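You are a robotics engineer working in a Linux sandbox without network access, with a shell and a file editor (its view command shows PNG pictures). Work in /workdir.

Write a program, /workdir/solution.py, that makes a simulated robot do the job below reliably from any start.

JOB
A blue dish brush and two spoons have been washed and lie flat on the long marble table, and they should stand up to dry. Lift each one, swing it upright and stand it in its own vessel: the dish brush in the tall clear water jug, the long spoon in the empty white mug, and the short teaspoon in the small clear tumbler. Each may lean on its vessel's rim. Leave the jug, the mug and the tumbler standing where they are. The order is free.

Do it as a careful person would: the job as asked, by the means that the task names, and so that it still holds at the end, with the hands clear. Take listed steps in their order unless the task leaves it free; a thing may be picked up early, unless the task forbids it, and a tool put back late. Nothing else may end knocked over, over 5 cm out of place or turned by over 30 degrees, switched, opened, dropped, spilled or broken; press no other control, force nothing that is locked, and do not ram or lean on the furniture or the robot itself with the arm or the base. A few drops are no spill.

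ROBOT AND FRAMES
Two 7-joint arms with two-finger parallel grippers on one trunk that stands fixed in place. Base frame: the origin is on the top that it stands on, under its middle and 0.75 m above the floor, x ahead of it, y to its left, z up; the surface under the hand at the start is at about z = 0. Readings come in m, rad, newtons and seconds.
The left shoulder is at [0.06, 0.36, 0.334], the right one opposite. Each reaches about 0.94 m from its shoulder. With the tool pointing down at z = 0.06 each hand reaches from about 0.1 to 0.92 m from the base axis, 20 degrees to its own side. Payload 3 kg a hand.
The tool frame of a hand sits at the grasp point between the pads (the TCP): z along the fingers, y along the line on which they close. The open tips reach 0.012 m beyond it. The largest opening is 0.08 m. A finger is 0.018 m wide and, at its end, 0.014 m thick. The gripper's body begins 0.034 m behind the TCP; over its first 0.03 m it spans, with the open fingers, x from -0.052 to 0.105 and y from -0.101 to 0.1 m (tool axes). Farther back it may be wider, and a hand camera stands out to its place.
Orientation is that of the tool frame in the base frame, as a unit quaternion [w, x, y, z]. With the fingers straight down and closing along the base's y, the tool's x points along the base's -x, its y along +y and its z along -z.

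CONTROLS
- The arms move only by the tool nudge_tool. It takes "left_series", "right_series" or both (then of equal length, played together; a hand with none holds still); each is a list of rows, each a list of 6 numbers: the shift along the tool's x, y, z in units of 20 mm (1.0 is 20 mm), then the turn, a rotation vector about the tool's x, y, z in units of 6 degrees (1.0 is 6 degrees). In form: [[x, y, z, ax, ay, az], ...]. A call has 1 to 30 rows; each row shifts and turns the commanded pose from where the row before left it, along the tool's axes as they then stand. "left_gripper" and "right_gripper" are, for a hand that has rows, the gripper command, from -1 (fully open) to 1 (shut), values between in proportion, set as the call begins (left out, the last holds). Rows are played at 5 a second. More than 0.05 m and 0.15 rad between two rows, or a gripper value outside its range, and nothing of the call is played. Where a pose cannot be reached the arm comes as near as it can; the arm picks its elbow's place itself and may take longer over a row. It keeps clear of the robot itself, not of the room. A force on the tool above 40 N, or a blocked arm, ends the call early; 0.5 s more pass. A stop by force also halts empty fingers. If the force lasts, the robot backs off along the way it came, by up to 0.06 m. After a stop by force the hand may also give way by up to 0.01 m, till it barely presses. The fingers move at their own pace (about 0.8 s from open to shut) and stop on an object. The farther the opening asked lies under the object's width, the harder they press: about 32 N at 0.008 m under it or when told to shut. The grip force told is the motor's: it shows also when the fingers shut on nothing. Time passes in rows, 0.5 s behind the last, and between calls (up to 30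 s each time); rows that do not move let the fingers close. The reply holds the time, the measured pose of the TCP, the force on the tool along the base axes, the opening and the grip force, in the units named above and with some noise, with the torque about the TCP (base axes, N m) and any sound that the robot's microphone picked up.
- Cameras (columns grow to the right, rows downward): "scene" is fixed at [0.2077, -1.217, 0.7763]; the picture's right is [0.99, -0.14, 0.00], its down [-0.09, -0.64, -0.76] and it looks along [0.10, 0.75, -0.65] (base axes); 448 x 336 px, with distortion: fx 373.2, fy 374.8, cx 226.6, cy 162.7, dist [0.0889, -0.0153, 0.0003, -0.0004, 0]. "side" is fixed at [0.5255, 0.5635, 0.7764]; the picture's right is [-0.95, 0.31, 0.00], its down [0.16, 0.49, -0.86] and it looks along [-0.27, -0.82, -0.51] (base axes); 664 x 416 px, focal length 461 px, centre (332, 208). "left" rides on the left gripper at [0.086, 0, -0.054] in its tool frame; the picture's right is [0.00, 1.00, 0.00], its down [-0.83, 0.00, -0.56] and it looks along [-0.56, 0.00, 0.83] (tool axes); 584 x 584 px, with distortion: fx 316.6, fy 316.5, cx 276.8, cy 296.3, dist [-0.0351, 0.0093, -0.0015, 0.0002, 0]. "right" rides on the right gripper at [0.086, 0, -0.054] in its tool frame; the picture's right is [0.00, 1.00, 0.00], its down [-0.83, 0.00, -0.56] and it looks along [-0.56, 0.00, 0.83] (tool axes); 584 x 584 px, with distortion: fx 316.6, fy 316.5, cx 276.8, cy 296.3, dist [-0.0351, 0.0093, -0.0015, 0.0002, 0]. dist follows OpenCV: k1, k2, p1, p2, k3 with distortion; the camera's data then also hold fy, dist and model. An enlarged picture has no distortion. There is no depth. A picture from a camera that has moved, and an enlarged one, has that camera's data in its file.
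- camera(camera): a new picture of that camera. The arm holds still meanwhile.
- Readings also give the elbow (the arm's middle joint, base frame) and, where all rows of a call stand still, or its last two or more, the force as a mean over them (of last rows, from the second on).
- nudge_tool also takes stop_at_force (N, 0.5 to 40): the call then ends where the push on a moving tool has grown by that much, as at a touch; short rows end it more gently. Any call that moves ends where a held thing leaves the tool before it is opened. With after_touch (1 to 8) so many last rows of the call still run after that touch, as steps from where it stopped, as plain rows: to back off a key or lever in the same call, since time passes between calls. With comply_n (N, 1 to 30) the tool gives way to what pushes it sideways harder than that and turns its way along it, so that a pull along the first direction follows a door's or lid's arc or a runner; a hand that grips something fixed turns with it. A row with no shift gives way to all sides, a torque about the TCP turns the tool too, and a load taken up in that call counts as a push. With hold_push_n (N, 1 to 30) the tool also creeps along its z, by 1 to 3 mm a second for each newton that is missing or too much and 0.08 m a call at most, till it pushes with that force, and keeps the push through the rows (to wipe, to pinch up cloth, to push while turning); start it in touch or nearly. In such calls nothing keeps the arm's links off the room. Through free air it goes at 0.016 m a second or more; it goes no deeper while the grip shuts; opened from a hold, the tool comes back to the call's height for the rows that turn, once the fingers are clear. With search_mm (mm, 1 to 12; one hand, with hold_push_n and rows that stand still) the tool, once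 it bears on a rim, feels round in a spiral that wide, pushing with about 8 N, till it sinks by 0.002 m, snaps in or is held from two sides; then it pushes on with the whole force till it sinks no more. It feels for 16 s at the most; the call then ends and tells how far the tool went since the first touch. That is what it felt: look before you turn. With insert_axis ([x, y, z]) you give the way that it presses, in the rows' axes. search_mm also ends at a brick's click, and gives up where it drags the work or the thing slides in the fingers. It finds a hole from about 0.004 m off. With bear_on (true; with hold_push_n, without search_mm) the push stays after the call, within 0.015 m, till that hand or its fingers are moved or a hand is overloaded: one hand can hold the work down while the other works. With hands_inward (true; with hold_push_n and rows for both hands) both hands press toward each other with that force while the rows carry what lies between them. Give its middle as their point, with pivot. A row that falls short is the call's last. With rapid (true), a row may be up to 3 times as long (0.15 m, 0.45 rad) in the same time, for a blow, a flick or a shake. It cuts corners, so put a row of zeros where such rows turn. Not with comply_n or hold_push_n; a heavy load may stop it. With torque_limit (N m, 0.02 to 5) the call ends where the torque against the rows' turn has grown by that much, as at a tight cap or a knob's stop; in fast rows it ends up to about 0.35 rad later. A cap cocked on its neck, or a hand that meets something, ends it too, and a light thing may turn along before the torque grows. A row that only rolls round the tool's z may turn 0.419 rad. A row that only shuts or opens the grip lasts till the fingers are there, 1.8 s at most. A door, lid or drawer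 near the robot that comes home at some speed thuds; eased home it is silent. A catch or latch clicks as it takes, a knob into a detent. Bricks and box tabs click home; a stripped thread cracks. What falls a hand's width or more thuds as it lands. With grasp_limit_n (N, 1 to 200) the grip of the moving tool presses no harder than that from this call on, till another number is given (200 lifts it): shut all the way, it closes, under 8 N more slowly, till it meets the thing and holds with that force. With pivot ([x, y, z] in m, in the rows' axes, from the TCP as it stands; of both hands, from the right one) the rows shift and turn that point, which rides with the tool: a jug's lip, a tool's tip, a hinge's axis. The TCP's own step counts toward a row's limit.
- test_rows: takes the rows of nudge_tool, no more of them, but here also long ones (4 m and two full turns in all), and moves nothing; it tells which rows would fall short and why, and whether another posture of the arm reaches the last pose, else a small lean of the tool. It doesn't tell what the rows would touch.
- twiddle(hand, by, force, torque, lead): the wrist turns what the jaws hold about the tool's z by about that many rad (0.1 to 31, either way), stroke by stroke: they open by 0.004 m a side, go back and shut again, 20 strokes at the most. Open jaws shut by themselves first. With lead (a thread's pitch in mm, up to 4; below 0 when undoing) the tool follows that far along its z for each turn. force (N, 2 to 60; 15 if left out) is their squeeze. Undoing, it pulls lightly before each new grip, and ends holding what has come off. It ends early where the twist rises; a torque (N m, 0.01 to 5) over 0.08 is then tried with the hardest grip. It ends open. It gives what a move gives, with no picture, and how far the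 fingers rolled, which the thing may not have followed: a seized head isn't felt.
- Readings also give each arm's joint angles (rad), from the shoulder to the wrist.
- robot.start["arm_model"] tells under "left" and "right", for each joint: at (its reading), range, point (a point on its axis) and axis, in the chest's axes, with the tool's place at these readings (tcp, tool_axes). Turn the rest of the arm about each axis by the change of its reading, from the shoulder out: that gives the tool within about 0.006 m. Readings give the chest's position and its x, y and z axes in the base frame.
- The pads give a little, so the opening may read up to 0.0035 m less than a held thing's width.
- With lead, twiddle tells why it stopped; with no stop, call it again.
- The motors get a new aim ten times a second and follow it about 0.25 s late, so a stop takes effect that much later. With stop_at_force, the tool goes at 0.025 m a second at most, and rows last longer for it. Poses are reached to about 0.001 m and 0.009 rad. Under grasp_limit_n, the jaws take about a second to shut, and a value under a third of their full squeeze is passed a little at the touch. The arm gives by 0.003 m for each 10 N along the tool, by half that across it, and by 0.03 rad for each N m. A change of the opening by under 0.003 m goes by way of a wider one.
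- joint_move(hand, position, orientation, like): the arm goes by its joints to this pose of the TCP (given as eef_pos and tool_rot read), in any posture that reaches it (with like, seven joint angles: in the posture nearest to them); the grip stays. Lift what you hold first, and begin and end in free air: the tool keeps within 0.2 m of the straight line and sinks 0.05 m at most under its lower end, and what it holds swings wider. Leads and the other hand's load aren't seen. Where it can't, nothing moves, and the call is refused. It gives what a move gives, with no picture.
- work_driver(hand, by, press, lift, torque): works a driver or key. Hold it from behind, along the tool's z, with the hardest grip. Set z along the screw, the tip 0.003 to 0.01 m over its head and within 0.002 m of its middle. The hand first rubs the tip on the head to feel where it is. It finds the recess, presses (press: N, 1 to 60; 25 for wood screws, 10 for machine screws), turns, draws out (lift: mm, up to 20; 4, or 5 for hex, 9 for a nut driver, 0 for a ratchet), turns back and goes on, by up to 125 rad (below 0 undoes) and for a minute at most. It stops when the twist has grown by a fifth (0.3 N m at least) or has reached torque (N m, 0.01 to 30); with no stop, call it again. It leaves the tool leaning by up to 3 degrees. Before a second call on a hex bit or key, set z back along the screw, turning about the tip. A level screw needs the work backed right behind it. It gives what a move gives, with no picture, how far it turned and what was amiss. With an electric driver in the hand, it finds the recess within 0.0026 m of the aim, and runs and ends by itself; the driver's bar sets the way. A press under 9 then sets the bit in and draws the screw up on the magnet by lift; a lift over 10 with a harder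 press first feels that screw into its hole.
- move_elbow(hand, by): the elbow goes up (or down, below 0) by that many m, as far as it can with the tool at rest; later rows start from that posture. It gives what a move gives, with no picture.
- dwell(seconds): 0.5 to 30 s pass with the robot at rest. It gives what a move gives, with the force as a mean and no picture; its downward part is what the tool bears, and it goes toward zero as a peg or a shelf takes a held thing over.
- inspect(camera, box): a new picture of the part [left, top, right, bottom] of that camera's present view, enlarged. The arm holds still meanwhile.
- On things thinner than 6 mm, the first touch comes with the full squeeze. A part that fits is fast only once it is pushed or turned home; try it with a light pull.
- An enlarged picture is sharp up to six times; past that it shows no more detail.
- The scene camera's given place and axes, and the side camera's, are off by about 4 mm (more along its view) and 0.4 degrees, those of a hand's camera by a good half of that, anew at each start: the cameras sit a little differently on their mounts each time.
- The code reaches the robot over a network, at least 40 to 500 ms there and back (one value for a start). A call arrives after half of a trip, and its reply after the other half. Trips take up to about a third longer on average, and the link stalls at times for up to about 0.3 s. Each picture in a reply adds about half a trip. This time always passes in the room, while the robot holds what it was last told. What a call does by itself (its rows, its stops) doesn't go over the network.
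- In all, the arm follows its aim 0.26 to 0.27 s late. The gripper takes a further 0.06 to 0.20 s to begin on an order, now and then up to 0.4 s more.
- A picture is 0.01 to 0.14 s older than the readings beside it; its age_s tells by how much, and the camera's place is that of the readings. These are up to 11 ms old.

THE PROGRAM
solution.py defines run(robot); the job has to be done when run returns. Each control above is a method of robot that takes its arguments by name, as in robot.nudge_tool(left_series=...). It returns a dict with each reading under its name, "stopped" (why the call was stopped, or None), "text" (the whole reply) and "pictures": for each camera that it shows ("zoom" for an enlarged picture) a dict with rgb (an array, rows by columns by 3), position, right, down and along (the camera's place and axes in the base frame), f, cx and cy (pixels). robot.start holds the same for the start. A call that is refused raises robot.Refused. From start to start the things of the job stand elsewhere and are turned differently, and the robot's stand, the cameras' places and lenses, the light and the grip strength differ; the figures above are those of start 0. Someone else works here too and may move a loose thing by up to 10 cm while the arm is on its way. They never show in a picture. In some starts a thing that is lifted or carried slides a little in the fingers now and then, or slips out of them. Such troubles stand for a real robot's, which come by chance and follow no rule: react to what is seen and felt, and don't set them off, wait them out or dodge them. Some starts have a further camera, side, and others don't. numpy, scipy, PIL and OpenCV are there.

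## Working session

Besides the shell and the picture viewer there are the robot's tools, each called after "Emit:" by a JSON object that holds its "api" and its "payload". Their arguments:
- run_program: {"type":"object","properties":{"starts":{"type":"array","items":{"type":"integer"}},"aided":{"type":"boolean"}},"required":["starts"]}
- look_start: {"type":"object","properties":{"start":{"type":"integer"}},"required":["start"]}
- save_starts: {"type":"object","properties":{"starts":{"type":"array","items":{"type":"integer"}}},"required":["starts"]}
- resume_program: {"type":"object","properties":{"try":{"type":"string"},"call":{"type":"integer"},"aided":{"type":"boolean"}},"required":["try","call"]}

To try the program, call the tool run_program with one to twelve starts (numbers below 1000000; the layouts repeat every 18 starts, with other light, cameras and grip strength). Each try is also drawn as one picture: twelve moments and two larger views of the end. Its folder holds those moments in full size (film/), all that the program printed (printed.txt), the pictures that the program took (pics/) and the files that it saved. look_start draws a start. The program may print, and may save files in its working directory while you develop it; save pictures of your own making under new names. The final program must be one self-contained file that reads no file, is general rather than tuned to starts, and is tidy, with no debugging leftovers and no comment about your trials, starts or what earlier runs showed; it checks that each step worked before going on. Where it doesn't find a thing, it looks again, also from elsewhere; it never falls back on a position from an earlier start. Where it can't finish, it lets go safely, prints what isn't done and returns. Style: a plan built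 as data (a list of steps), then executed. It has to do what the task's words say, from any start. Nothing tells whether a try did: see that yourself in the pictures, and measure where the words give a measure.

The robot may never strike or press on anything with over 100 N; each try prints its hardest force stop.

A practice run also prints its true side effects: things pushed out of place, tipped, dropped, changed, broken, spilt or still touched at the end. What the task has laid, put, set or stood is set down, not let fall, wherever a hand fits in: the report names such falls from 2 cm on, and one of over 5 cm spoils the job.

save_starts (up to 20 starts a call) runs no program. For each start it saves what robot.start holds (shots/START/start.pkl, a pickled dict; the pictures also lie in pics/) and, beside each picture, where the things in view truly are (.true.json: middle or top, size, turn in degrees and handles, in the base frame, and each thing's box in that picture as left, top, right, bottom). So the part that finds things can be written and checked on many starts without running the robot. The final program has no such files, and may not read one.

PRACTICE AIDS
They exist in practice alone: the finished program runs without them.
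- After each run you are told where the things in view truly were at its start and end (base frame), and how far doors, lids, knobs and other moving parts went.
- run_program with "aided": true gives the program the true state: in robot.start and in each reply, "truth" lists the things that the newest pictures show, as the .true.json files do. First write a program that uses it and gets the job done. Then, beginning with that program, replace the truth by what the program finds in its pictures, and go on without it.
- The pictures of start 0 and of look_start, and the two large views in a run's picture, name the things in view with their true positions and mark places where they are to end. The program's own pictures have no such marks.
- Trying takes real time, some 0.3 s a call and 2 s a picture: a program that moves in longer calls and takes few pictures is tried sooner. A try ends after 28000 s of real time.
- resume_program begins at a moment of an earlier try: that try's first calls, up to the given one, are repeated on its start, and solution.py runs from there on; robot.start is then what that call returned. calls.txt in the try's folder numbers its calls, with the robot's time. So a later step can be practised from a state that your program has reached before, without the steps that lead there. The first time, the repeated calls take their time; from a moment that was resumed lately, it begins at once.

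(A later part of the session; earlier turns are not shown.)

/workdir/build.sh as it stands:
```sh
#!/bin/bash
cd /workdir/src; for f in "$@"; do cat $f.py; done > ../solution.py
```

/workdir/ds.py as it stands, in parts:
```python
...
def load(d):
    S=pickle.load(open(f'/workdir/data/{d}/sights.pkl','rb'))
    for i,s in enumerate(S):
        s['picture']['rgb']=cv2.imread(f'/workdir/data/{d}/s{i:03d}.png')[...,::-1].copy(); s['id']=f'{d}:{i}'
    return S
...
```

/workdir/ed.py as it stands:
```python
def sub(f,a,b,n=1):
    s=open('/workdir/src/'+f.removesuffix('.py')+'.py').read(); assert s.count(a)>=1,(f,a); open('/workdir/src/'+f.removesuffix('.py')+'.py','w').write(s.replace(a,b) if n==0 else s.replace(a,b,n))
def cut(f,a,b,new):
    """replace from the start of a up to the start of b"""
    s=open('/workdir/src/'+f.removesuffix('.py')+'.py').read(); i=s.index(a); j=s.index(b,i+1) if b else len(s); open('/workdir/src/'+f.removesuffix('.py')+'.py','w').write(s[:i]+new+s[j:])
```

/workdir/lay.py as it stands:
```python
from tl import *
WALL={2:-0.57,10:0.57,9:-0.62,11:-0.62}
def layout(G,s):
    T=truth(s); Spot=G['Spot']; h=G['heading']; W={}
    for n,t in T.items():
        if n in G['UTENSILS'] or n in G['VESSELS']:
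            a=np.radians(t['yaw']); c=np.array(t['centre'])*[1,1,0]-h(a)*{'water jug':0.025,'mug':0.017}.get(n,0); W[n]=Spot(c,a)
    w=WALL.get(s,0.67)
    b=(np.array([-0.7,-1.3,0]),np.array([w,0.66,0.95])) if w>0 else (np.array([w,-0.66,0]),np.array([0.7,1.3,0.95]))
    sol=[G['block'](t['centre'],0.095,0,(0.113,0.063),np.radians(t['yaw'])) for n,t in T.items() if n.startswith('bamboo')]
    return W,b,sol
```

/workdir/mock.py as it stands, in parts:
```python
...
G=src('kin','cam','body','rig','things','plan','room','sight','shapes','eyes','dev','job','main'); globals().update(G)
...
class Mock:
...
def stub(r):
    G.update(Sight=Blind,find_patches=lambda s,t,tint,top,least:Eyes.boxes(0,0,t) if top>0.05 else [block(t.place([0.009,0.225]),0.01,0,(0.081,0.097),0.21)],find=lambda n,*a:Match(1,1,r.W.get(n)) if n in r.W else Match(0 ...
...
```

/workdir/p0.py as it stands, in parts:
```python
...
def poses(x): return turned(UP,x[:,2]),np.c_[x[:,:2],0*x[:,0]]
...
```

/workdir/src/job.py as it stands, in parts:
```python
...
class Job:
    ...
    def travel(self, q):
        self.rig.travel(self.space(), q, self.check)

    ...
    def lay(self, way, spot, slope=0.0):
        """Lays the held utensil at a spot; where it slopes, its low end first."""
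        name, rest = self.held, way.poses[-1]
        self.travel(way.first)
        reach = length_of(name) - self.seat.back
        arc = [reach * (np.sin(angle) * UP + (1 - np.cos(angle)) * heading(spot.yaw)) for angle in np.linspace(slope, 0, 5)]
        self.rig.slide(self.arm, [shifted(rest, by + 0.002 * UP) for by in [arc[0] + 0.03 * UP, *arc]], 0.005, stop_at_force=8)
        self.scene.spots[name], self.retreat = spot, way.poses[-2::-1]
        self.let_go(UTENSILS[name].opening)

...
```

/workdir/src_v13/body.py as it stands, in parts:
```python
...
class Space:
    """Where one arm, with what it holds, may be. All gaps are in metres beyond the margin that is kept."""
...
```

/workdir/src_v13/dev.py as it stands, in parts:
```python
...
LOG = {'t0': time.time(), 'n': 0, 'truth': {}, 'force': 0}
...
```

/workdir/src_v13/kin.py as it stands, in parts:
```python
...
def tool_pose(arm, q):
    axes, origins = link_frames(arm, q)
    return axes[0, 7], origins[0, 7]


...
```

```bash
cd /workdir; export OMP_NUM_THREADS=1; cat > r20.py <<'EOF'
from mock import *
import pickle
_r=Space.route; F=[]
def route(s,a,b,m,l,rng):
    r=_r(s,a,b,m,l,rng)
    if s.load.any(): print('   route',bool(r),l,a.round(2),b.round(2),tool_pose(s.arm,a)[1].round(2),tool_pose(s.arm,b)[1].round(2),r and len(r))
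    return r
Space.route=route
G['RT']=[]; r=Mock(int(sys.argv[1])); stub(r); G['spy']=lambda r:r; G['find_table']=lambda s:r.table; LOG['t0']=time.time(); LOG['loud']=1; G['run'](r)
EOF
python3 r20.py 2 > /tmp/o1; grep -vE "close|guess|width|seat|floor" /tmp/o1 | tail -48 | cut -c1-210; for r in 037_start308 039_start326 043_start344; do grep -E "SETB|shift|lift|place" runs/$r/notes.txt | tail -5 | cut -c1-150; echo; done
```

```text
[0/0 13s 678M] shift left teaspoon (2.2, 0.067, -0.0, -1.0, 0.419) skim Spot(centre=array([-0.106,  0.595,  0.   ]), yaw=np.float64(3.1241393610698496), lie=0) 18.972
[0/0 16s 678M] lift left teaspoon (0.0, 0.037, 0.785, 1.0, 0.0) 3.944
[0/0 17s 678M] place 3.341
   route False 0 [-0.09  0.98 -1.48  2.73 -2.58 -0.37  1.07] [-2.11  0.59 -1.35  2.18  0.5   0.84  1.07] [-0.07  0.59  0.13] [-0.47  0.19  0.22] None
   route True 0.06 [-0.09  0.98 -1.48  2.73 -2.58 -0.37  1.07] [-2.11  0.59 -1.35  2.18  0.5   0.84  1.07] [-0.07  0.59  0.13] [-0.47  0.19  0.22] 6
[0/0 21s 678M] stands teaspoon 1000000
[0/0 26s 678M] shift left spoon (5.25, 0.011, -0.175, 1.0, 0.209) skim Spot(centre=array([-0.021,  0.198,  0.   ]), yaw=np.float64(0.40142572795869585), lie=0) 17.277
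[0/0 28s 678M] lift left spoon (0.0, 0.06, 0.785, 1.0, 0.0) 2.602
[0/0 29s 678M] place 2.325
   route True 0 [-2.58 -1.16 -1.45  2.73 -0.9   1.93  0.54] [-1.82 -0.58 -1.26  2.43 -0.45  1.11 -2.11] [-0.05  0.18  0.17] [-0.36  0.38  0.25] 5
[0/0 30s 678M] stands spoon 1000000
[0/0 34s 678M] SETBACK the dish brush is better left till there is more room
[0/0 37s 678M] shift left dish brush (0.35, 0.099, 0.175, -1.0, 0.0) HIGH Spot(centre=array([-0.119,  0.525,  0.   ]), yaw=np.float64(3.822271061867582), lie=0) 24.256
   route False 0 [ 2.66  0.32 -0.11  2.6  -2.6  -0.37  0.53] [-1.89  0.18 -0.1   2.69  2.69 -0.35 -0.87] [-0.19  0.28  0.06] [-0.1   0.54  0.09] None
   route False 0.06 [ 2.66  0.32 -0.11  2.6  -2.6  -0.37  0.53] [-1.89  0.18 -0.1   2.69  2.69 -0.35 -0.87] [-0.19  0.28  0.06] [-0.1   0.54  0.09] None
   route False 0.15 [ 2.66  0.32 -0.11  2.6  -2.6  -0.37  0.53] [-1.89  0.18 -0.1   2.69  2.69 -0.35 -0.87] [-0.19  0.28  0.06] [-0.1   0.54  0.09] None
[0/0 43s 678M] SETBACK there is no clear way for the left arm
   route False 0 [ 2.66  0.32 -0.11  2.6  -2.6  -0.37  0.53] [-1.89  0.18 -0.1   2.69  2.69 -0.35 -0.87] [-0.19  0.28  0.06] [-0.1   0.54  0.09] None
   route False 0.06 [ 2.66  0.32 -0.11  2.6  -2.6  -0.37  0.53] [-1.89  0.18 -0.1   2.69  2.69 -0.35 -0.87] [-0.19  0.28  0.06] [-0.1   0.54  0.09] None
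   route False 0.15 [ 2.66  0.32 -0.11  2.6  -2.6  -0.37  0.53] [-1.89  0.18 -0.1   2.69  2.69 -0.35 -0.87] [-0.19  0.28  0.06] [-0.1   0.54  0.09] None
[0/0 49s 678M] SETBACK there is no clear way for the left arm
   route False 0 [ 2.66  0.32 -0.11  2.6  -2.6  -0.37  0.53] [-1.89  0.18 -0.1   2.69  2.69 -0.35 -0.87] [-0.19  0.28  0.06] [-0.1   0.54  0.09] None
   route False 0.06 [ 2.66  0.32 -0.11  2.6  -2.6  -0.37  0.53] [-1.89  0.18 -0.1   2.69  2.69 -0.35 -0.87] [-0.19  0.28  0.06] [-0.1   0.54  0.09] None
   route False 0.15 [ 2.66  0.32 -0.11  2.6  -2.6  -0.37  0.53] [-1.89  0.18 -0.1   2.69  2.69 -0.35 -0.87] [-0.19  0.28  0.06] [-0.1   0.54  0.09] None
[0/0 55s 678M] SETBACK there is no clear way for the left arm
   route False 0 [ 2.66  0.32 -0.11  2.6  -2.6  -0.37  0.53] [-1.89  0.18 -0.1   2.69  2.69 -0.35 -0.87] [-0.19  0.28  0.06] [-0.1   0.54  0.09] None
   route False 0.06 [ 2.66  0.32 -0.11  2.6  -2.6  -0.37  0.53] [-1.89  0.18 -0.1   2.69  2.69 -0.35 -0.87] [-0.19  0.28  0.06] [-0.1   0.54  0.09] None
   route False 0.15 [ 2.66  0.32 -0.11  2.6  -2.6  -0.37  0.53] [-1.89  0.18 -0.1   2.69  2.69 -0.35 -0.87] [-0.19  0.28  0.06] [-0.1   0.54  0.09] None
[0/0 61s 678M] SETBACK there is no clear way for the left arm
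[0/0 61s 678M] SETBACK the left hand has no room to bring the dish brush in line with the water jug
   route False 0 [ 2.66  0.32 -0.11  2.6  -2.6  -0.37  0.53] [-1.89  0.18 -0.1   2.69  2.69 -0.35 -0.87] [-0.19  0.28  0.06] [-0.1   0.54  0.09] None
   route False 0.06 [ 2.66  0.32 -0.11  2.6  -2.6  -0.37  0.53] [-1.89  0.18 -0.1   2.69  2.69 -0.35 -0.87] [-0.19  0.28  0.06] [-0.1   0.54  0.09] None
   route False 0.15 [ 2.66  0.32 -0.11  2.6  -2.6  -0.37  0.53] [-1.89  0.18 -0.1   2.69  2.69 -0.35 -0.87] [-0.19  0.28  0.06] [-0.1   0.54  0.09] None
[0/0 67s 678M] SETBACK there is no clear way for the left arm
   route False 0 [ 2.66  0.32 -0.11  2.6  -2.6  -0.37  0.53] [-1.89  0.18 -0.1   2.69  2.69 -0.35 -0.87] [-0.19  0.28  0.06] [-0.1   0.54  0.09] None
   route False 0.06 [ 2.66  0.32 -0.11  2.6  -2.6  -0.37  0.53] [-1.89  0.18 -0.1   2.69  2.69 -0.35 -0.87] [-0.19  0.28  0.06] [-0.1   0.54  0.09] None
   route False 0.15 [ 2.66  0.32 -0.11  2.6  -2.6  -0.37  0.53] [-1.89  0.18 -0.1   2.69  2.69 -0.35 -0.87] [-0.19  0.28  0.06] [-0.1   0.54  0.09] None
[0/0 72s 678M] SETBACK there is no clear way for the left arm
   route False 0 [ 2.66  0.32 -0.11  2.6  -2.6  -0.37  0.53] [-1.89  0.18 -0.1   2.69  2.69 -0.35 -0.87] [-0.19  0.28  0.06] [-0.1   0.54  0.09] None
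   route False 0.06 [ 2.66  0.32 -0.11  2.6  -2.6  -0.37  0.53] [-1.89  0.18 -0.1   2.69  2.69 -0.35 -0.87] [-0.19  0.28  0.06] [-0.1   0.54  0.09] None
   route True 0.15 [ 2.66  0.32 -0.11  2.6  -2.6  -0.37  0.53] [-1.89  0.18 -0.1   2.69  2.69 -0.35 -0.87] [-0.19  0.28  0.06] [-0.1   0.54  0.09] 15
[0/0 80s 678M] lift left dish brush (0.0, 0.029, 0.785, 1.0, 0.0) 3.179
[0/0 81s 678M] place 3.88
   route True 0 [-0.9  -0.54 -0.7   2.86 -0.83  1.5  -0.33] [-1.02 -1.16 -0.88  2.09 -0.77  2.08 -2.82] [-0.04  0.59  0.21] [-0.27  0.54  0.46] 6
[0/0 81s 678M] stands dish brush 1000000
The teaspoon stands in the tumbler.
The spoon stands in the mug.
The dish brush stands in the water jug.
[289/62 622s 695M] SETBACK the dish brush is better left till there is more room
[290/62 630s 695M] shift left dish brush (0.925, 0.099, 0.576, 1.0, 0.0) HIGH Spot(centre=array([-0.118,  0.525,  0.   ]), yaw=np.float64(4.2590061425
[320/65 681s 695M] shift left dish brush (2.125, 0.05, 0.785, 1.0, 0.0) skim Spot(centre=array([-0.155,  0.456,  0.   ]), yaw=np.float64(4.26566669762
[334/68 699s 695M] lift left dish brush (0.0, 0.029, 0.785, 1.0, 0.0) 2.003
[348/72 718s 695M] place 3.291

[258/58 520s 717M] lift left spoon (0.0, 0.06, 0.785, 1.0, 0.0) 5.702
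[277/63 546s 717M] place 3.195
[303/68 592s 717M] shift right dish brush (2.25, 0.05, 0.175, -1.0, -0.209) skim Spot(centre=array([-0.149,  0.374,  0.   ]), yaw=np.float64(1.2019255
[331/71 628s 717M] lift left dish brush (0.0, 0.029, 0.785, 1.0, 0.0) 3.938
[369/75 675s 717M] place 3.374

[454/86 801s 738M] shift left dish brush (0.925, 0.099, 0.576, 1.0, 0.0) HIGH Spot(centre=array([-0.006,  0.557,  0.   ]), yaw=np.float64(-0.968936883
[473/88 819s 738M] SETBACK the dish brush slipped out of the fingers
[482/90 831s 738M] shift right dish brush (1.25, 0.05, 0.175, -1.0, 0.0) skim Spot(centre=array([-0.182,  0.379,  0.   ]), yaw=np.float64(1.4432060800
[516/93 870s 738M] lift left dish brush (0.0, 0.029, 0.785, 1.0, 0.0) 2.934
[551/97 906s 738M] place 3.754
```

```bash
cd /workdir; export OMP_NUM_THREADS=1; cat > e_.py <<'EOF'
from ed import *
sub('job','''        name, rest = self.held, way.poses[-1]
        self.travel(way.first)
''','''        name, rest = self.held, way.poses[-1]
        self.scene.failed[self.arm].append(way.first)
        self.travel(way.first)
        self.scene.failed[self.arm].pop()
''')
EOF
python3 e_.py; (python3 mock.py 2 2:1 > /tmp/o1 & python3 mock.py 2:2 2:3 > /tmp/o2; wait); cat /tmp/o1 /tmp/o2 | sed -E "s/\{[^}]*\}//; s/\+\+\++//; s/SETBACK//g" | cut -c1-620; ./build.sh kin cam body rig things plan room sight shapes eyes dev job main
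```

```text
2 a-a+b++++a-a-b-c-a-b-c3-a-b-c-a-b-c-a-b-c-a-b-c-a-b-c-a-b-c-a-b-c-a-b+c+++a-a-b+c+a done 3  111s drag left teaspoon 7.124 [-0.061 0.444 0.025] [ 0.47 | dragged [0. 0.16 0. ] -0.001 None | shift left teaspoon (2.2, 0.067, -0.0, -1.0, 0.419)  | shift left spoon (5.25, 0.011, -0.175, 1.0, 0.209) s | shift left brush (0.35, 0.099, 0.175, -1.0, 0.0) HIG | shift left brush (0.6, 0.099, 0.349, 1.0, 0.0) skim  [' the dish brush is better left till there is more room', ' the left hand has no room to bring the dish brush in line with the water jug', ' there is no clear way for the left arm'] 
2:1 a-a+b++++++++++++a-a+b++++++++++++++++++++++++++a done 2  178s shift right spoon (0.1, 0.076, -0.0, -1.0, 0.0) skim | shift left spoon (1.725, 0.106, 0.785, 1.0, 0.0) ski | shift right brush (1.25, 0.05, 0.175, -1.0, 0.0) ski | shift right brush (1.25, 0.05, 0.175, -1.0, 0.0) ski | shift right brush (1.25, 0.05, 0.175, -1.0, 0.0) ski | shift right brush (1.25, 0.05, 0.175, -1.0, 0.0) ski | shift right brush (1.25, 0.05, 0.175, -1.0, 0.0) ski | shift right brush (1.25, 0.05, 0.175, -1.0, 0.0) ski | drag left teaspoon 8.973 [-0.131 0.399 0.054] [-0.04 | dragged [0.061 0.148 0. ] -0.001 None | shift left teaspoo
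2:2 a-a+b+++++++a done 3  62s shift right spoon (0.35, 0.076, 0.175, -1.0, 0.0) sk | drag left teaspoon 9.232 [-0.142 0.406 0.046] [-0.17 | dragged [0.061 0.148 0. ] -0.001 None | drag left teaspoon 11.405 [-0.142 0.408 0.047] [-0.1 | dragged [0.061 0.148 0. ] -0.001 None | shift left teaspoon (2.725, 0.078, -0.785, -1.0, 0.2 | shift left teaspoon (2.225, 0.056, 0.785, 1.0, 0.209 | shift left brush (2.35, 0.099, -0.175, 1.0, -0.419)  [' the dish brush is not where it was', ' there is no room to lift the teaspoon'] 
2:3 a-a+b++++a-a-b-c-a-b-c-a-b+c+++++a done 3  73s drag left teaspoon 2.666 [-0.06 0.495 0.029] [ 0.346 | dragged [0. 0.16 0. ] -0.001 None | shift left teaspoon (1.325, 0.067, -0.785, -1.0, 0.0 | shift left teaspoon (1.325, 0.067, -0.785, -1.0, 0.0 | shift left teaspoon (0.6, 0.056, 0.349, -1.0, 0.0) s | shift left spoon (5.25, 0.011, -0.175, 1.0, 0.209) s | shift left brush (0.35, 0.099, 0.175, -1.0, 0.0) HIG | shift left brush (0.6, 0.099, 0.349, -1.0, 0.0) skim [' the dish brush is better left till there is more room', ' there is no clear way for the left arm'] 
```

Emit:
{"api": "run_program", "payload": {"starts": [409,427,445,463,416,434,452,470], "aided": true}}

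```text
start 409: the program ran to its end; ended at 628 s after 373 calls; force stops 0; side effects: none; picture: runs/050_start409/film.png
truly, at the start (base frame, m): dish brush middle [0.163, -0.588, 0.02], turned 56.0 degrees; water jug middle [0.404, -0.509, 0.105], turned -134.0 degrees; spoon middle [0.109, -0.198, 0.009], turned 82.0 degrees; mug middle [0.547, -0.203, 0.048], turned 92.0 degrees; teaspoon middle [-0.014, -0.106, 0.007], turned 20.0 degrees; tumbler middle [0.387, -0.314, 0.046], turned 105.0 degrees; bamboo lid middle [0.41, 0.0, 0.085], turned -93.0 degrees; bamboo lid middle [0.585, 0.07, 0.085], turned -88.0 degrees; tissue middle [0.407, 0.0, 0.068]
truly, at the end (base frame, m): dish brush middle [0.435, -0.468, 0.125], turned -119.0 degrees; water jug middle [0.404, -0.509, 0.105], turned -134.0 degrees; spoon middle [0.545, -0.194, 0.083], turned -88.0 degrees; mug middle [0.547, -0.203, 0.048], turned 92.0 degrees; teaspoon middle [0.374, -0.314, 0.067], turned -3.0 degrees; tumbler middle [0.387, -0.314, 0.046], turned 105.0 degrees
The teaspoon stands in the tumbler.
The spoon stands in the mug.
The dish brush stands in the water jug.

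start 427: the program ran to its end; ended at 797 s after 482 calls; force stops 0; side effects: none; picture: runs/050_start427/film.png
truly, at the start (base frame, m): dish brush middle [0.163, -0.588, 0.02], turned 56.0 degrees; water jug middle [0.404, -0.509, 0.105], turned -134.0 degrees; spoon middle [0.109, -0.198, 0.009], turned 82.0 degrees; mug middle [0.547, -0.203, 0.048], turned 92.0 degrees; teaspoon middle [-0.014, -0.106, 0.007], turned 21.0 degrees; tumbler middle [0.387, -0.314, 0.046], turned 105.0 degrees; bamboo lid middle [0.41, 0.0, 0.085], turned -93.0 degrees; tissue middle [0.407, 0.0, 0.068]
truly, at the end (base frame, m): dish brush middle [0.435, -0.468, 0.124], turned -120.0 degrees; water jug middle [0.404, -0.509, 0.105], turned -134.0 degrees; spoon middle [0.533, -0.187, 0.092], turned -73.0 degrees; mug middle [0.547, -0.203, 0.048], turned 92.0 degrees; teaspoon middle [0.385, -0.328, 0.066], turned 75.0 degrees; tumbler middle [0.387, -0.314, 0.046], turned 105.0 degrees
The teaspoon stands in the tumbler.
The spoon stands in the mug.
The dish brush stands in the water jug.

start 445: the program ran to its end; ended at 547 s after 295 calls; force stops 0; side effects: none; picture: runs/050_start445/film.png
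truly, at the start (base frame, m): dish brush middle [0.163, -0.588, 0.02], turned 56.0 degrees; water jug middle [0.404, -0.509, 0.105], turned -134.0 degrees; spoon middle [0.109, -0.198, 0.009], turned 82.0 degrees; mug middle [0.547, -0.203, 0.048], turned 92.0 degrees; teaspoon middle [-0.014, -0.106, 0.007], turned 21.0 degrees; tumbler middle [0.387, -0.314, 0.046], turned 105.0 degrees; bamboo lid middle [0.41, 0.0, 0.085], turned -93.0 degrees; tissue middle [0.407, 0.0, 0.068]; bamboo lid middle [0.585, 0.07, 0.085], turned -88.0 degrees; tissue box middle [0.41, 0.0, 0.041], turned -93.0 degrees
truly, at the end (base frame, m): dish brush middle [0.438, -0.47, 0.125], turned -137.0 degrees; water jug middle [0.404, -0.509, 0.105], turned -134.0 degrees; spoon middle [0.546, -0.194, 0.083], turned -84.0 degrees; mug middle [0.547, -0.203, 0.048], turned 92.0 degrees; teaspoon middle [0.39, -0.328, 0.069], turned 87.0 degrees; tumbler middle [0.387, -0.314, 0.046], turned 105.0 degrees
The teaspoon stands in the tumbler.
The spoon stands in the mug.
The dish brush stands in the water jug.

start 463: the program ran to its end; ended at 916 s after 509 calls; force stops 0; side effects: none; picture: runs/050_start463/film.png
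truly, at the start (base frame, m): dish brush middle [0.163, -0.588, 0.02], turned 56.0 degrees; water jug middle [0.404, -0.509, 0.105], turned -134.0 degrees; spoon middle [0.109, -0.198, 0.009], turned 82.0 degrees; mug middle [0.547, -0.203, 0.048], turned 92.0 degrees; teaspoon middle [-0.014, -0.106, 0.007], turned 21.0 degrees; tumbler middle [0.387, -0.314, 0.046], turned 105.0 degrees; bamboo lid middle [0.41, 0.0, 0.085], turned -93.0 degrees; tissue middle [0.407, 0.0, 0.068]; bamboo lid middle [0.585, 0.07, 0.085], turned -88.0 degrees; tissue box middle [0.41, 0.0, 0.041], turned -93.0 degrees; tissue box middle [0.585, 0.07, 0.041], turned -88.0 degrees
truly, at the end (base frame, m): dish brush middle [0.418, -0.518, 0.125], turned 82.0 degrees; water jug middle [0.404, -0.509, 0.105], turned -134.0 degrees; spoon middle [0.535, -0.186, 0.093], turned -71.0 degrees; mug middle [0.547, -0.203, 0.048], turned 92.0 degrees; teaspoon middle [0.38, -0.325, 0.067], turned 56.0 degrees; tumbler middle [0.387, -0.314, 0.046], turned 105.0 degrees
The teaspoon stands in the tumbler.
The spoon stands in the mug.
The dish brush stands in the water jug.

start 416: the program ran to its end; ended at 918 s after 519 calls; force stops 0; side effects: none; picture: runs/050_start416/film.png
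truly, at the start (base frame, m): dish brush middle [-0.19, 0.306, 0.02], turned 94.0 degrees; water jug middle [-0.296, 0.542, 0.105], turned 179.0 degrees; spoon middle [-0.021, 0.158, 0.009], turned 48.0 degrees; mug middle [-0.342, 0.391, 0.048], turned 8.0 degrees; teaspoon middle [-0.066, 0.366, 0.007], turned 129.0 degrees; tumbler middle [-0.467, 0.185, 0.046], turned -173.0 degrees
truly, at the end (base frame, m): dish brush middle [-0.295, 0.531, 0.125], turned 28.0 degrees; water jug middle [-0.296, 0.542, 0.105], turned 179.0 degrees; spoon middle [-0.338, 0.404, 0.083], turned -150.0 degrees; mug middle [-0.342, 0.391, 0.048], turned 8.0 degrees; teaspoon middle [-0.472, 0.197, 0.067], turned -68.0 degrees; tumbler middle [-0.467, 0.185, 0.046], turned -173.0 degrees
The teaspoon stands in the tumbler.
The spoon stands in the mug.
The dish brush stands in the water jug.

start 434: the program ran to its end; ended at 1184 s after 768 calls; force stops 0; side effects: none; picture: runs/050_start434/film.png
truly, at the start (base frame, m): dish brush middle [-0.19, 0.306, 0.02], turned 94.0 degrees; water jug middle [-0.296, 0.542, 0.105], turned 179.0 degrees; spoon middle [-0.021, 0.158, 0.009], turned 48.0 degrees; mug middle [-0.342, 0.391, 0.048], turned 8.0 degrees; teaspoon middle [-0.066, 0.366, 0.007], turned 129.0 degrees; tumbler middle [-0.467, 0.185, 0.046], turned -173.0 degrees
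truly, at the end (base frame, m): dish brush middle [-0.281, 0.533, 0.133], turned 64.0 degrees; water jug middle [-0.296, 0.542, 0.105], turned 179.0 degrees; spoon middle [-0.347, 0.413, 0.083], turned -127.0 degrees; mug middle [-0.342, 0.391, 0.048], turned 8.0 degrees; teaspoon middle [-0.471, 0.197, 0.067], turned -65.0 degrees; tumbler middle [-0.467, 0.185, 0.046], turned -173.0 degrees
The teaspoon stands in the tumbler.
The spoon stands in the mug.
The dish brush stands in the water jug.

start 452: the program ran to its end; ended at 912 s after 544 calls; force stops 1, the hardest at 40 N; side effects: none; picture: runs/050_start452/film.png
truly, at the start (base frame, m): dish brush middle [-0.19, 0.306, 0.02], turned 94.0 degrees; water jug middle [-0.296, 0.542, 0.105], turned 179.0 degrees; spoon middle [-0.021, 0.158, 0.009], turned 48.0 degrees; mug middle [-0.342, 0.391, 0.048], turned 8.0 degrees; teaspoon middle [-0.066, 0.366, 0.007], turned 129.0 degrees; tumbler middle [-0.467, 0.185, 0.046], turned -174.0 degrees
truly, at the end (base frame, m): dish brush middle [-0.283, 0.521, 0.124], turned 60.0 degrees; water jug middle [-0.296, 0.542, 0.105], turned 179.0 degrees; spoon middle [-0.356, 0.415, 0.082], turned -99.0 degrees; mug middle [-0.342, 0.391, 0.048], turned 8.0 degrees; teaspoon middle [-0.467, 0.172, 0.067], turned 92.0 degrees; tumbler middle [-0.467, 0.185, 0.046], turned -174.0 degrees
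The teaspoon stands in the tumbler.
The spoon stands in the mug.
The dish brush stands in the water jug.

start 470: the program ran to its end; ended at 1103 s after 634 calls; force stops 0; side effects: none; picture: runs/050_start470/film.png
truly, at the start (base frame, m): dish brush middle [-0.19, 0.306, 0.02], turned 94.0 degrees; water jug middle [-0.296, 0.542, 0.105], turned 179.0 degrees; spoon middle [-0.021, 0.158, 0.009], turned 48.0 degrees; mug middle [-0.342, 0.391, 0.048], turned 8.0 degrees; teaspoon middle [-0.066, 0.366, 0.007], turned 129.0 degrees; tumbler middle [-0.467, 0.185, 0.046], turned -173.0 degrees
truly, at the end (base frame, m): dish brush middle [-0.264, 0.57, 0.127], turned -105.0 degrees; water jug middle [-0.296, 0.542, 0.105], turned 179.0 degrees; spoon middle [-0.336, 0.399, 0.083], turned -153.0 degrees; mug middle [-0.342, 0.391, 0.048], turned 8.0 degrees; teaspoon middle [-0.47, 0.198, 0.067], turned -63.0 degrees; tumbler middle [-0.467, 0.185, 0.046], turned -173.0 degrees
The teaspoon stands in the tumbler.
The spoon stands in the mug.
The dish brush stands in the water jug.
```

```bash
cd /workdir; for r in runs/050_*; do echo "== $r $(tail -1 $r/notes.txt | cut -d] -f1)"; grep -E "SETB|moved|doubt|STOP|\] (shift|lift|drag) " $r/notes.txt | sed -E 's/^\[([0-9]+)\/[0-9]+ [^]]*\]/\1/; s/Spot.*//; s/ \([0-9].*\)//; s/SETBACK/!!/; s/teaspoon/tsp/; s/dish //; s/the //g' | cut -c1-75 | tr '\n' '|'; echo; done
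```

```text
== runs/050_start409 [364/68 858s 249M
55 !! tsp is better left till there is more room|56 shift left spoon skim |66 !! spoon is not where it was|77 !! spoon is better left till there is more room|78 shift right brush skim |95 !! right hand did not get through: stopped in row 8 (right hand): force |105 shift right brush skim |120 lift right brush 1.686|159 lift right tsp 4.986|178 !! there is no clear way for right arm|191 lift right tsp 2.456|196 REFUSED joint_move it found no way there; nothing moved|246 shift left spoon skim |292 shift left spoon skim |307 lift right spoon 2.723|311 REFUSED joint_move it found no way there; nothing moved|
== runs/050_start416 [502/85 1167s 753M
65 drag left tsp 7.244 [-0.061  0.443  0.024] [ 0.468 -0.741 -0.482] [0.   |93 drag left tsp 8.159 [-0.144  0.433  0.047] [-0.321 -0.8   -0.507] [0.061|122 !! tsp is better left till there is more room|123 shift left spoon skim |141 !! fingers did not shut on spoon|156 !! spoon is better left till there is more room|157 !! brush is better left till there is more room|158 shift left tsp skim |180 shift left tsp skim |201 shift left tsp skim |223 lift left tsp 3.818|293 shift left spoon skim |318 shift right spoon skim |351 lift left spoon 2.56|404 shift left brush HIGH |428 !! there is no clear way for left arm|448 shift left brush skim |464 lift left brush 2.352|
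== runs/050_start427 [474/89 1046s 262M
60 !! tsp is better left till there is more room|61 shift left spoon skim |85 lift right spoon 2.0|135 shift right tsp skim |144 REFUSED joint_move it found no way there; nothing moved|146 STOP nudge_tool stopped in row 7 (right hand): arm was blocked (arm nea|146 !! right hand did not get through: stopped in row 7 (right hand): arm w|147 shift right tsp skim |149 REFUSED joint_move it found no way there; nothing moved|179 lift left tsp 1.354|219 !! tsp sits badly in fingers|235 lift right tsp 2.216|259 !! right hand has no room to bring tsp in line with tumbler|264 shift right brush skim |286 lift right brush 2.16|300 STOP nudge_tool stopped in row 10 (right hand): held thing left tool; c|300 !! brush slipped out of fingers|305 lift right brush 1.938|348 lift left tsp 2.981|376 STOP joint_move stopped (left hand): held thing left tool; commanded po|376 !! tsp slipped out of fingers|386 shift left tsp skim |408 lift left tsp 1.736|422 STOP nudge_tool stopped in row 8 (left hand): held thing left tool; com|422 !! tsp slipped out of fingers|430 lift left tsp 2.552|
== runs/050_start434 [761/132 1441s 739M
64 drag left tsp 7.048 [-0.064  0.444  0.024] [ 0.455 -0.742 -0.492] [0.   |91 drag left tsp 6.547 [-0.058  0.462  0.031] [ 0.429 -0.727 -0.536] [0.061|121 shift left tsp skim |151 shift left tsp skim |186 shift left tsp skim |206 !! tsp is better left till there is more room|207 shift left spoon skim |228 !! left hand did not get through: it fell short|229 lift left spoon 1.766|235 !! spoon is not where it was|251 lift left spoon 4.607|275 !! spoon sits badly in fingers|281 STOP nudge_tool stopped in row 18 (left hand): held thing left tool; co|290 shift right spoon skim |325 lift left spoon 2.836|350 STOP nudge_tool stopped in row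 9 (left hand): held thing left tool; com|350 !! spoon slipped out of fingers|351 shift right brush skim |374 STOP nudge_tool stopped in row 9 (right hand): held thing left tool; co|374 !! brush slipped out of fingers|383 !! brush is better left till there is more room|384 lift left tsp 3.376|463 lift left spoon 3.484|483 !! spoon slipped out of fingers|491 lift left spoon 3.364|534 shift left brush skim |568 shift left brush skim |588 shift left brush skim |603 shift left brush skim |621 shift left brush skim |636 shift left brush HIGH |651 !! brush slipped out of fingers|658 shift left brush HIGH |683 shift left brush skim |698 shift left brush skim |713 lift left brush 4.511|761 doubt mug 0.197 0.922|
== runs/050_start445 [291/53 735s 252M
68 !! tsp is better left till there is more room|69 shift left spoon skim |94 lift right spoon 2.666|148 shift right tsp skim |182 lift left tsp 1.778|231 shift right brush skim |253 lift right brush 2.058|
== runs/050_start452 [537/100 1169s 733M
52 drag left tsp 8.879 [-0.128  0.396  0.054] [ 0.079 -0.847 -0.525] [0.061|66 !! tsp is not where it was|75 drag left tsp 8.605 [-0.143  0.419  0.048] [-0.277 -0.851 -0.446] [0.061|90 STOP nudge_tool stopped in row 7 (left hand): force on tool passed its l|103 drag left tsp 5.753 [-0.055  0.461  0.033] [ 0.451 -0.732 -0.51 ] [0.  |126 shift left tsp skim |160 shift left tsp skim |176 lift left tsp 4.234|228 shift left spoon skim |245 !! left hand did not get through: stopped in row 2 (left hand): force o|256 shift left spoon skim |269 !! left hand did not get through: stopped in row 8 (left hand): force o|278 lift left spoon 4.76|296 !! spoon sits badly in fingers|307 lift left spoon 3.769|322 !! spoon sits badly in fingers|328 shift right brush skim |343 REFUSED joint_move it found no way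 there; nothing moved|345 REFUSED joint_move it found no way there; nothing moved|358 !! brush is not where it was|368 !! brush is better left till there is more room|374 !! spoon is better left till there is more room|375 shift left brush HIGH |425 shift left brush skim |440 lift left brush 3.352|491 lift left spoon 3.302|
== runs/050_start463 [499/89 1130s 262M
56 !! tsp is better left till there is more room|57 shift left spoon skim |81 lift right spoon 1.426|103 STOP nudge_tool stopped in row 13 (right hand): held thing left tool; c|103 !! spoon slipped out of fingers|109 lift right spoon 0.946|130 !! spoon sits badly in fingers|150 lift left spoon 3.619|185 !! spoon sits badly in fingers|200 lift right spoon 1.514|220 !! spoon is not seen in hand|221 STOP nudge_tool stopped in row 1 (right hand): held thing left tool; co|222 !! spoon slipped out of fingers|223 shift right brush skim |245 lift right brush 2.733|291 doubt tumbler -0.059 0.944|296 shift right tsp skim |320 !! fingers did not shut on tsp|354 shift right tsp HIGH |377 lift right tsp 3.175|414 doubt water jug 0.186 1.118|427 shift left spoon skim |453 lift right spoon 2.639|
== runs/050_start470 [627/109 1311s 728M
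69 drag left tsp 7.541 [-0.059  0.442  0.023] [ 0.459 -0.753 -0.472] [0.   |98 drag left tsp 8.236 [-0.059  0.453  0.027] [ 0.461 -0.731 -0.502] [0.061|130 !! tsp is better left till there is more room|131 shift left spoon skim |149 !! spoon slipped out of fingers|159 !! spoon is better left till there is more room|160 !! brush is better left till there is more room|161 shift left tsp skim |185 shift left tsp skim |211 shift left tsp skim |223 !! tsp is not where it was|225 shift left spoon skim |263 shift right spoon skim |303 shift right spoon skim |318 shift right spoon skim |333 lift left spoon 2.315|394 shift left tsp skim |412 shift left tsp skim |438 shift left tsp skim |455 shift left tsp skim |470 lift left tsp 3.631|515 shift left brush HIGH |534 !! there is no clear way for left arm|556 shift left brush skim |583 lift left brush 2.079|
```

```bash
cd /workdir && export OMP_NUM_THREADS=1 && python3 final.py; cp solution.py final_v3.py; python3 -c "import runpy; runpy.run_path('solution.py')"; grep -nE "note\(|LOG|truth|open\(|# dev" solution.py; wc solution.py
```

```text
unused in lift {'vessel'}
2000 lines, longest 164 ; over 150: 11
  1999  14174 111712 solution.py
```

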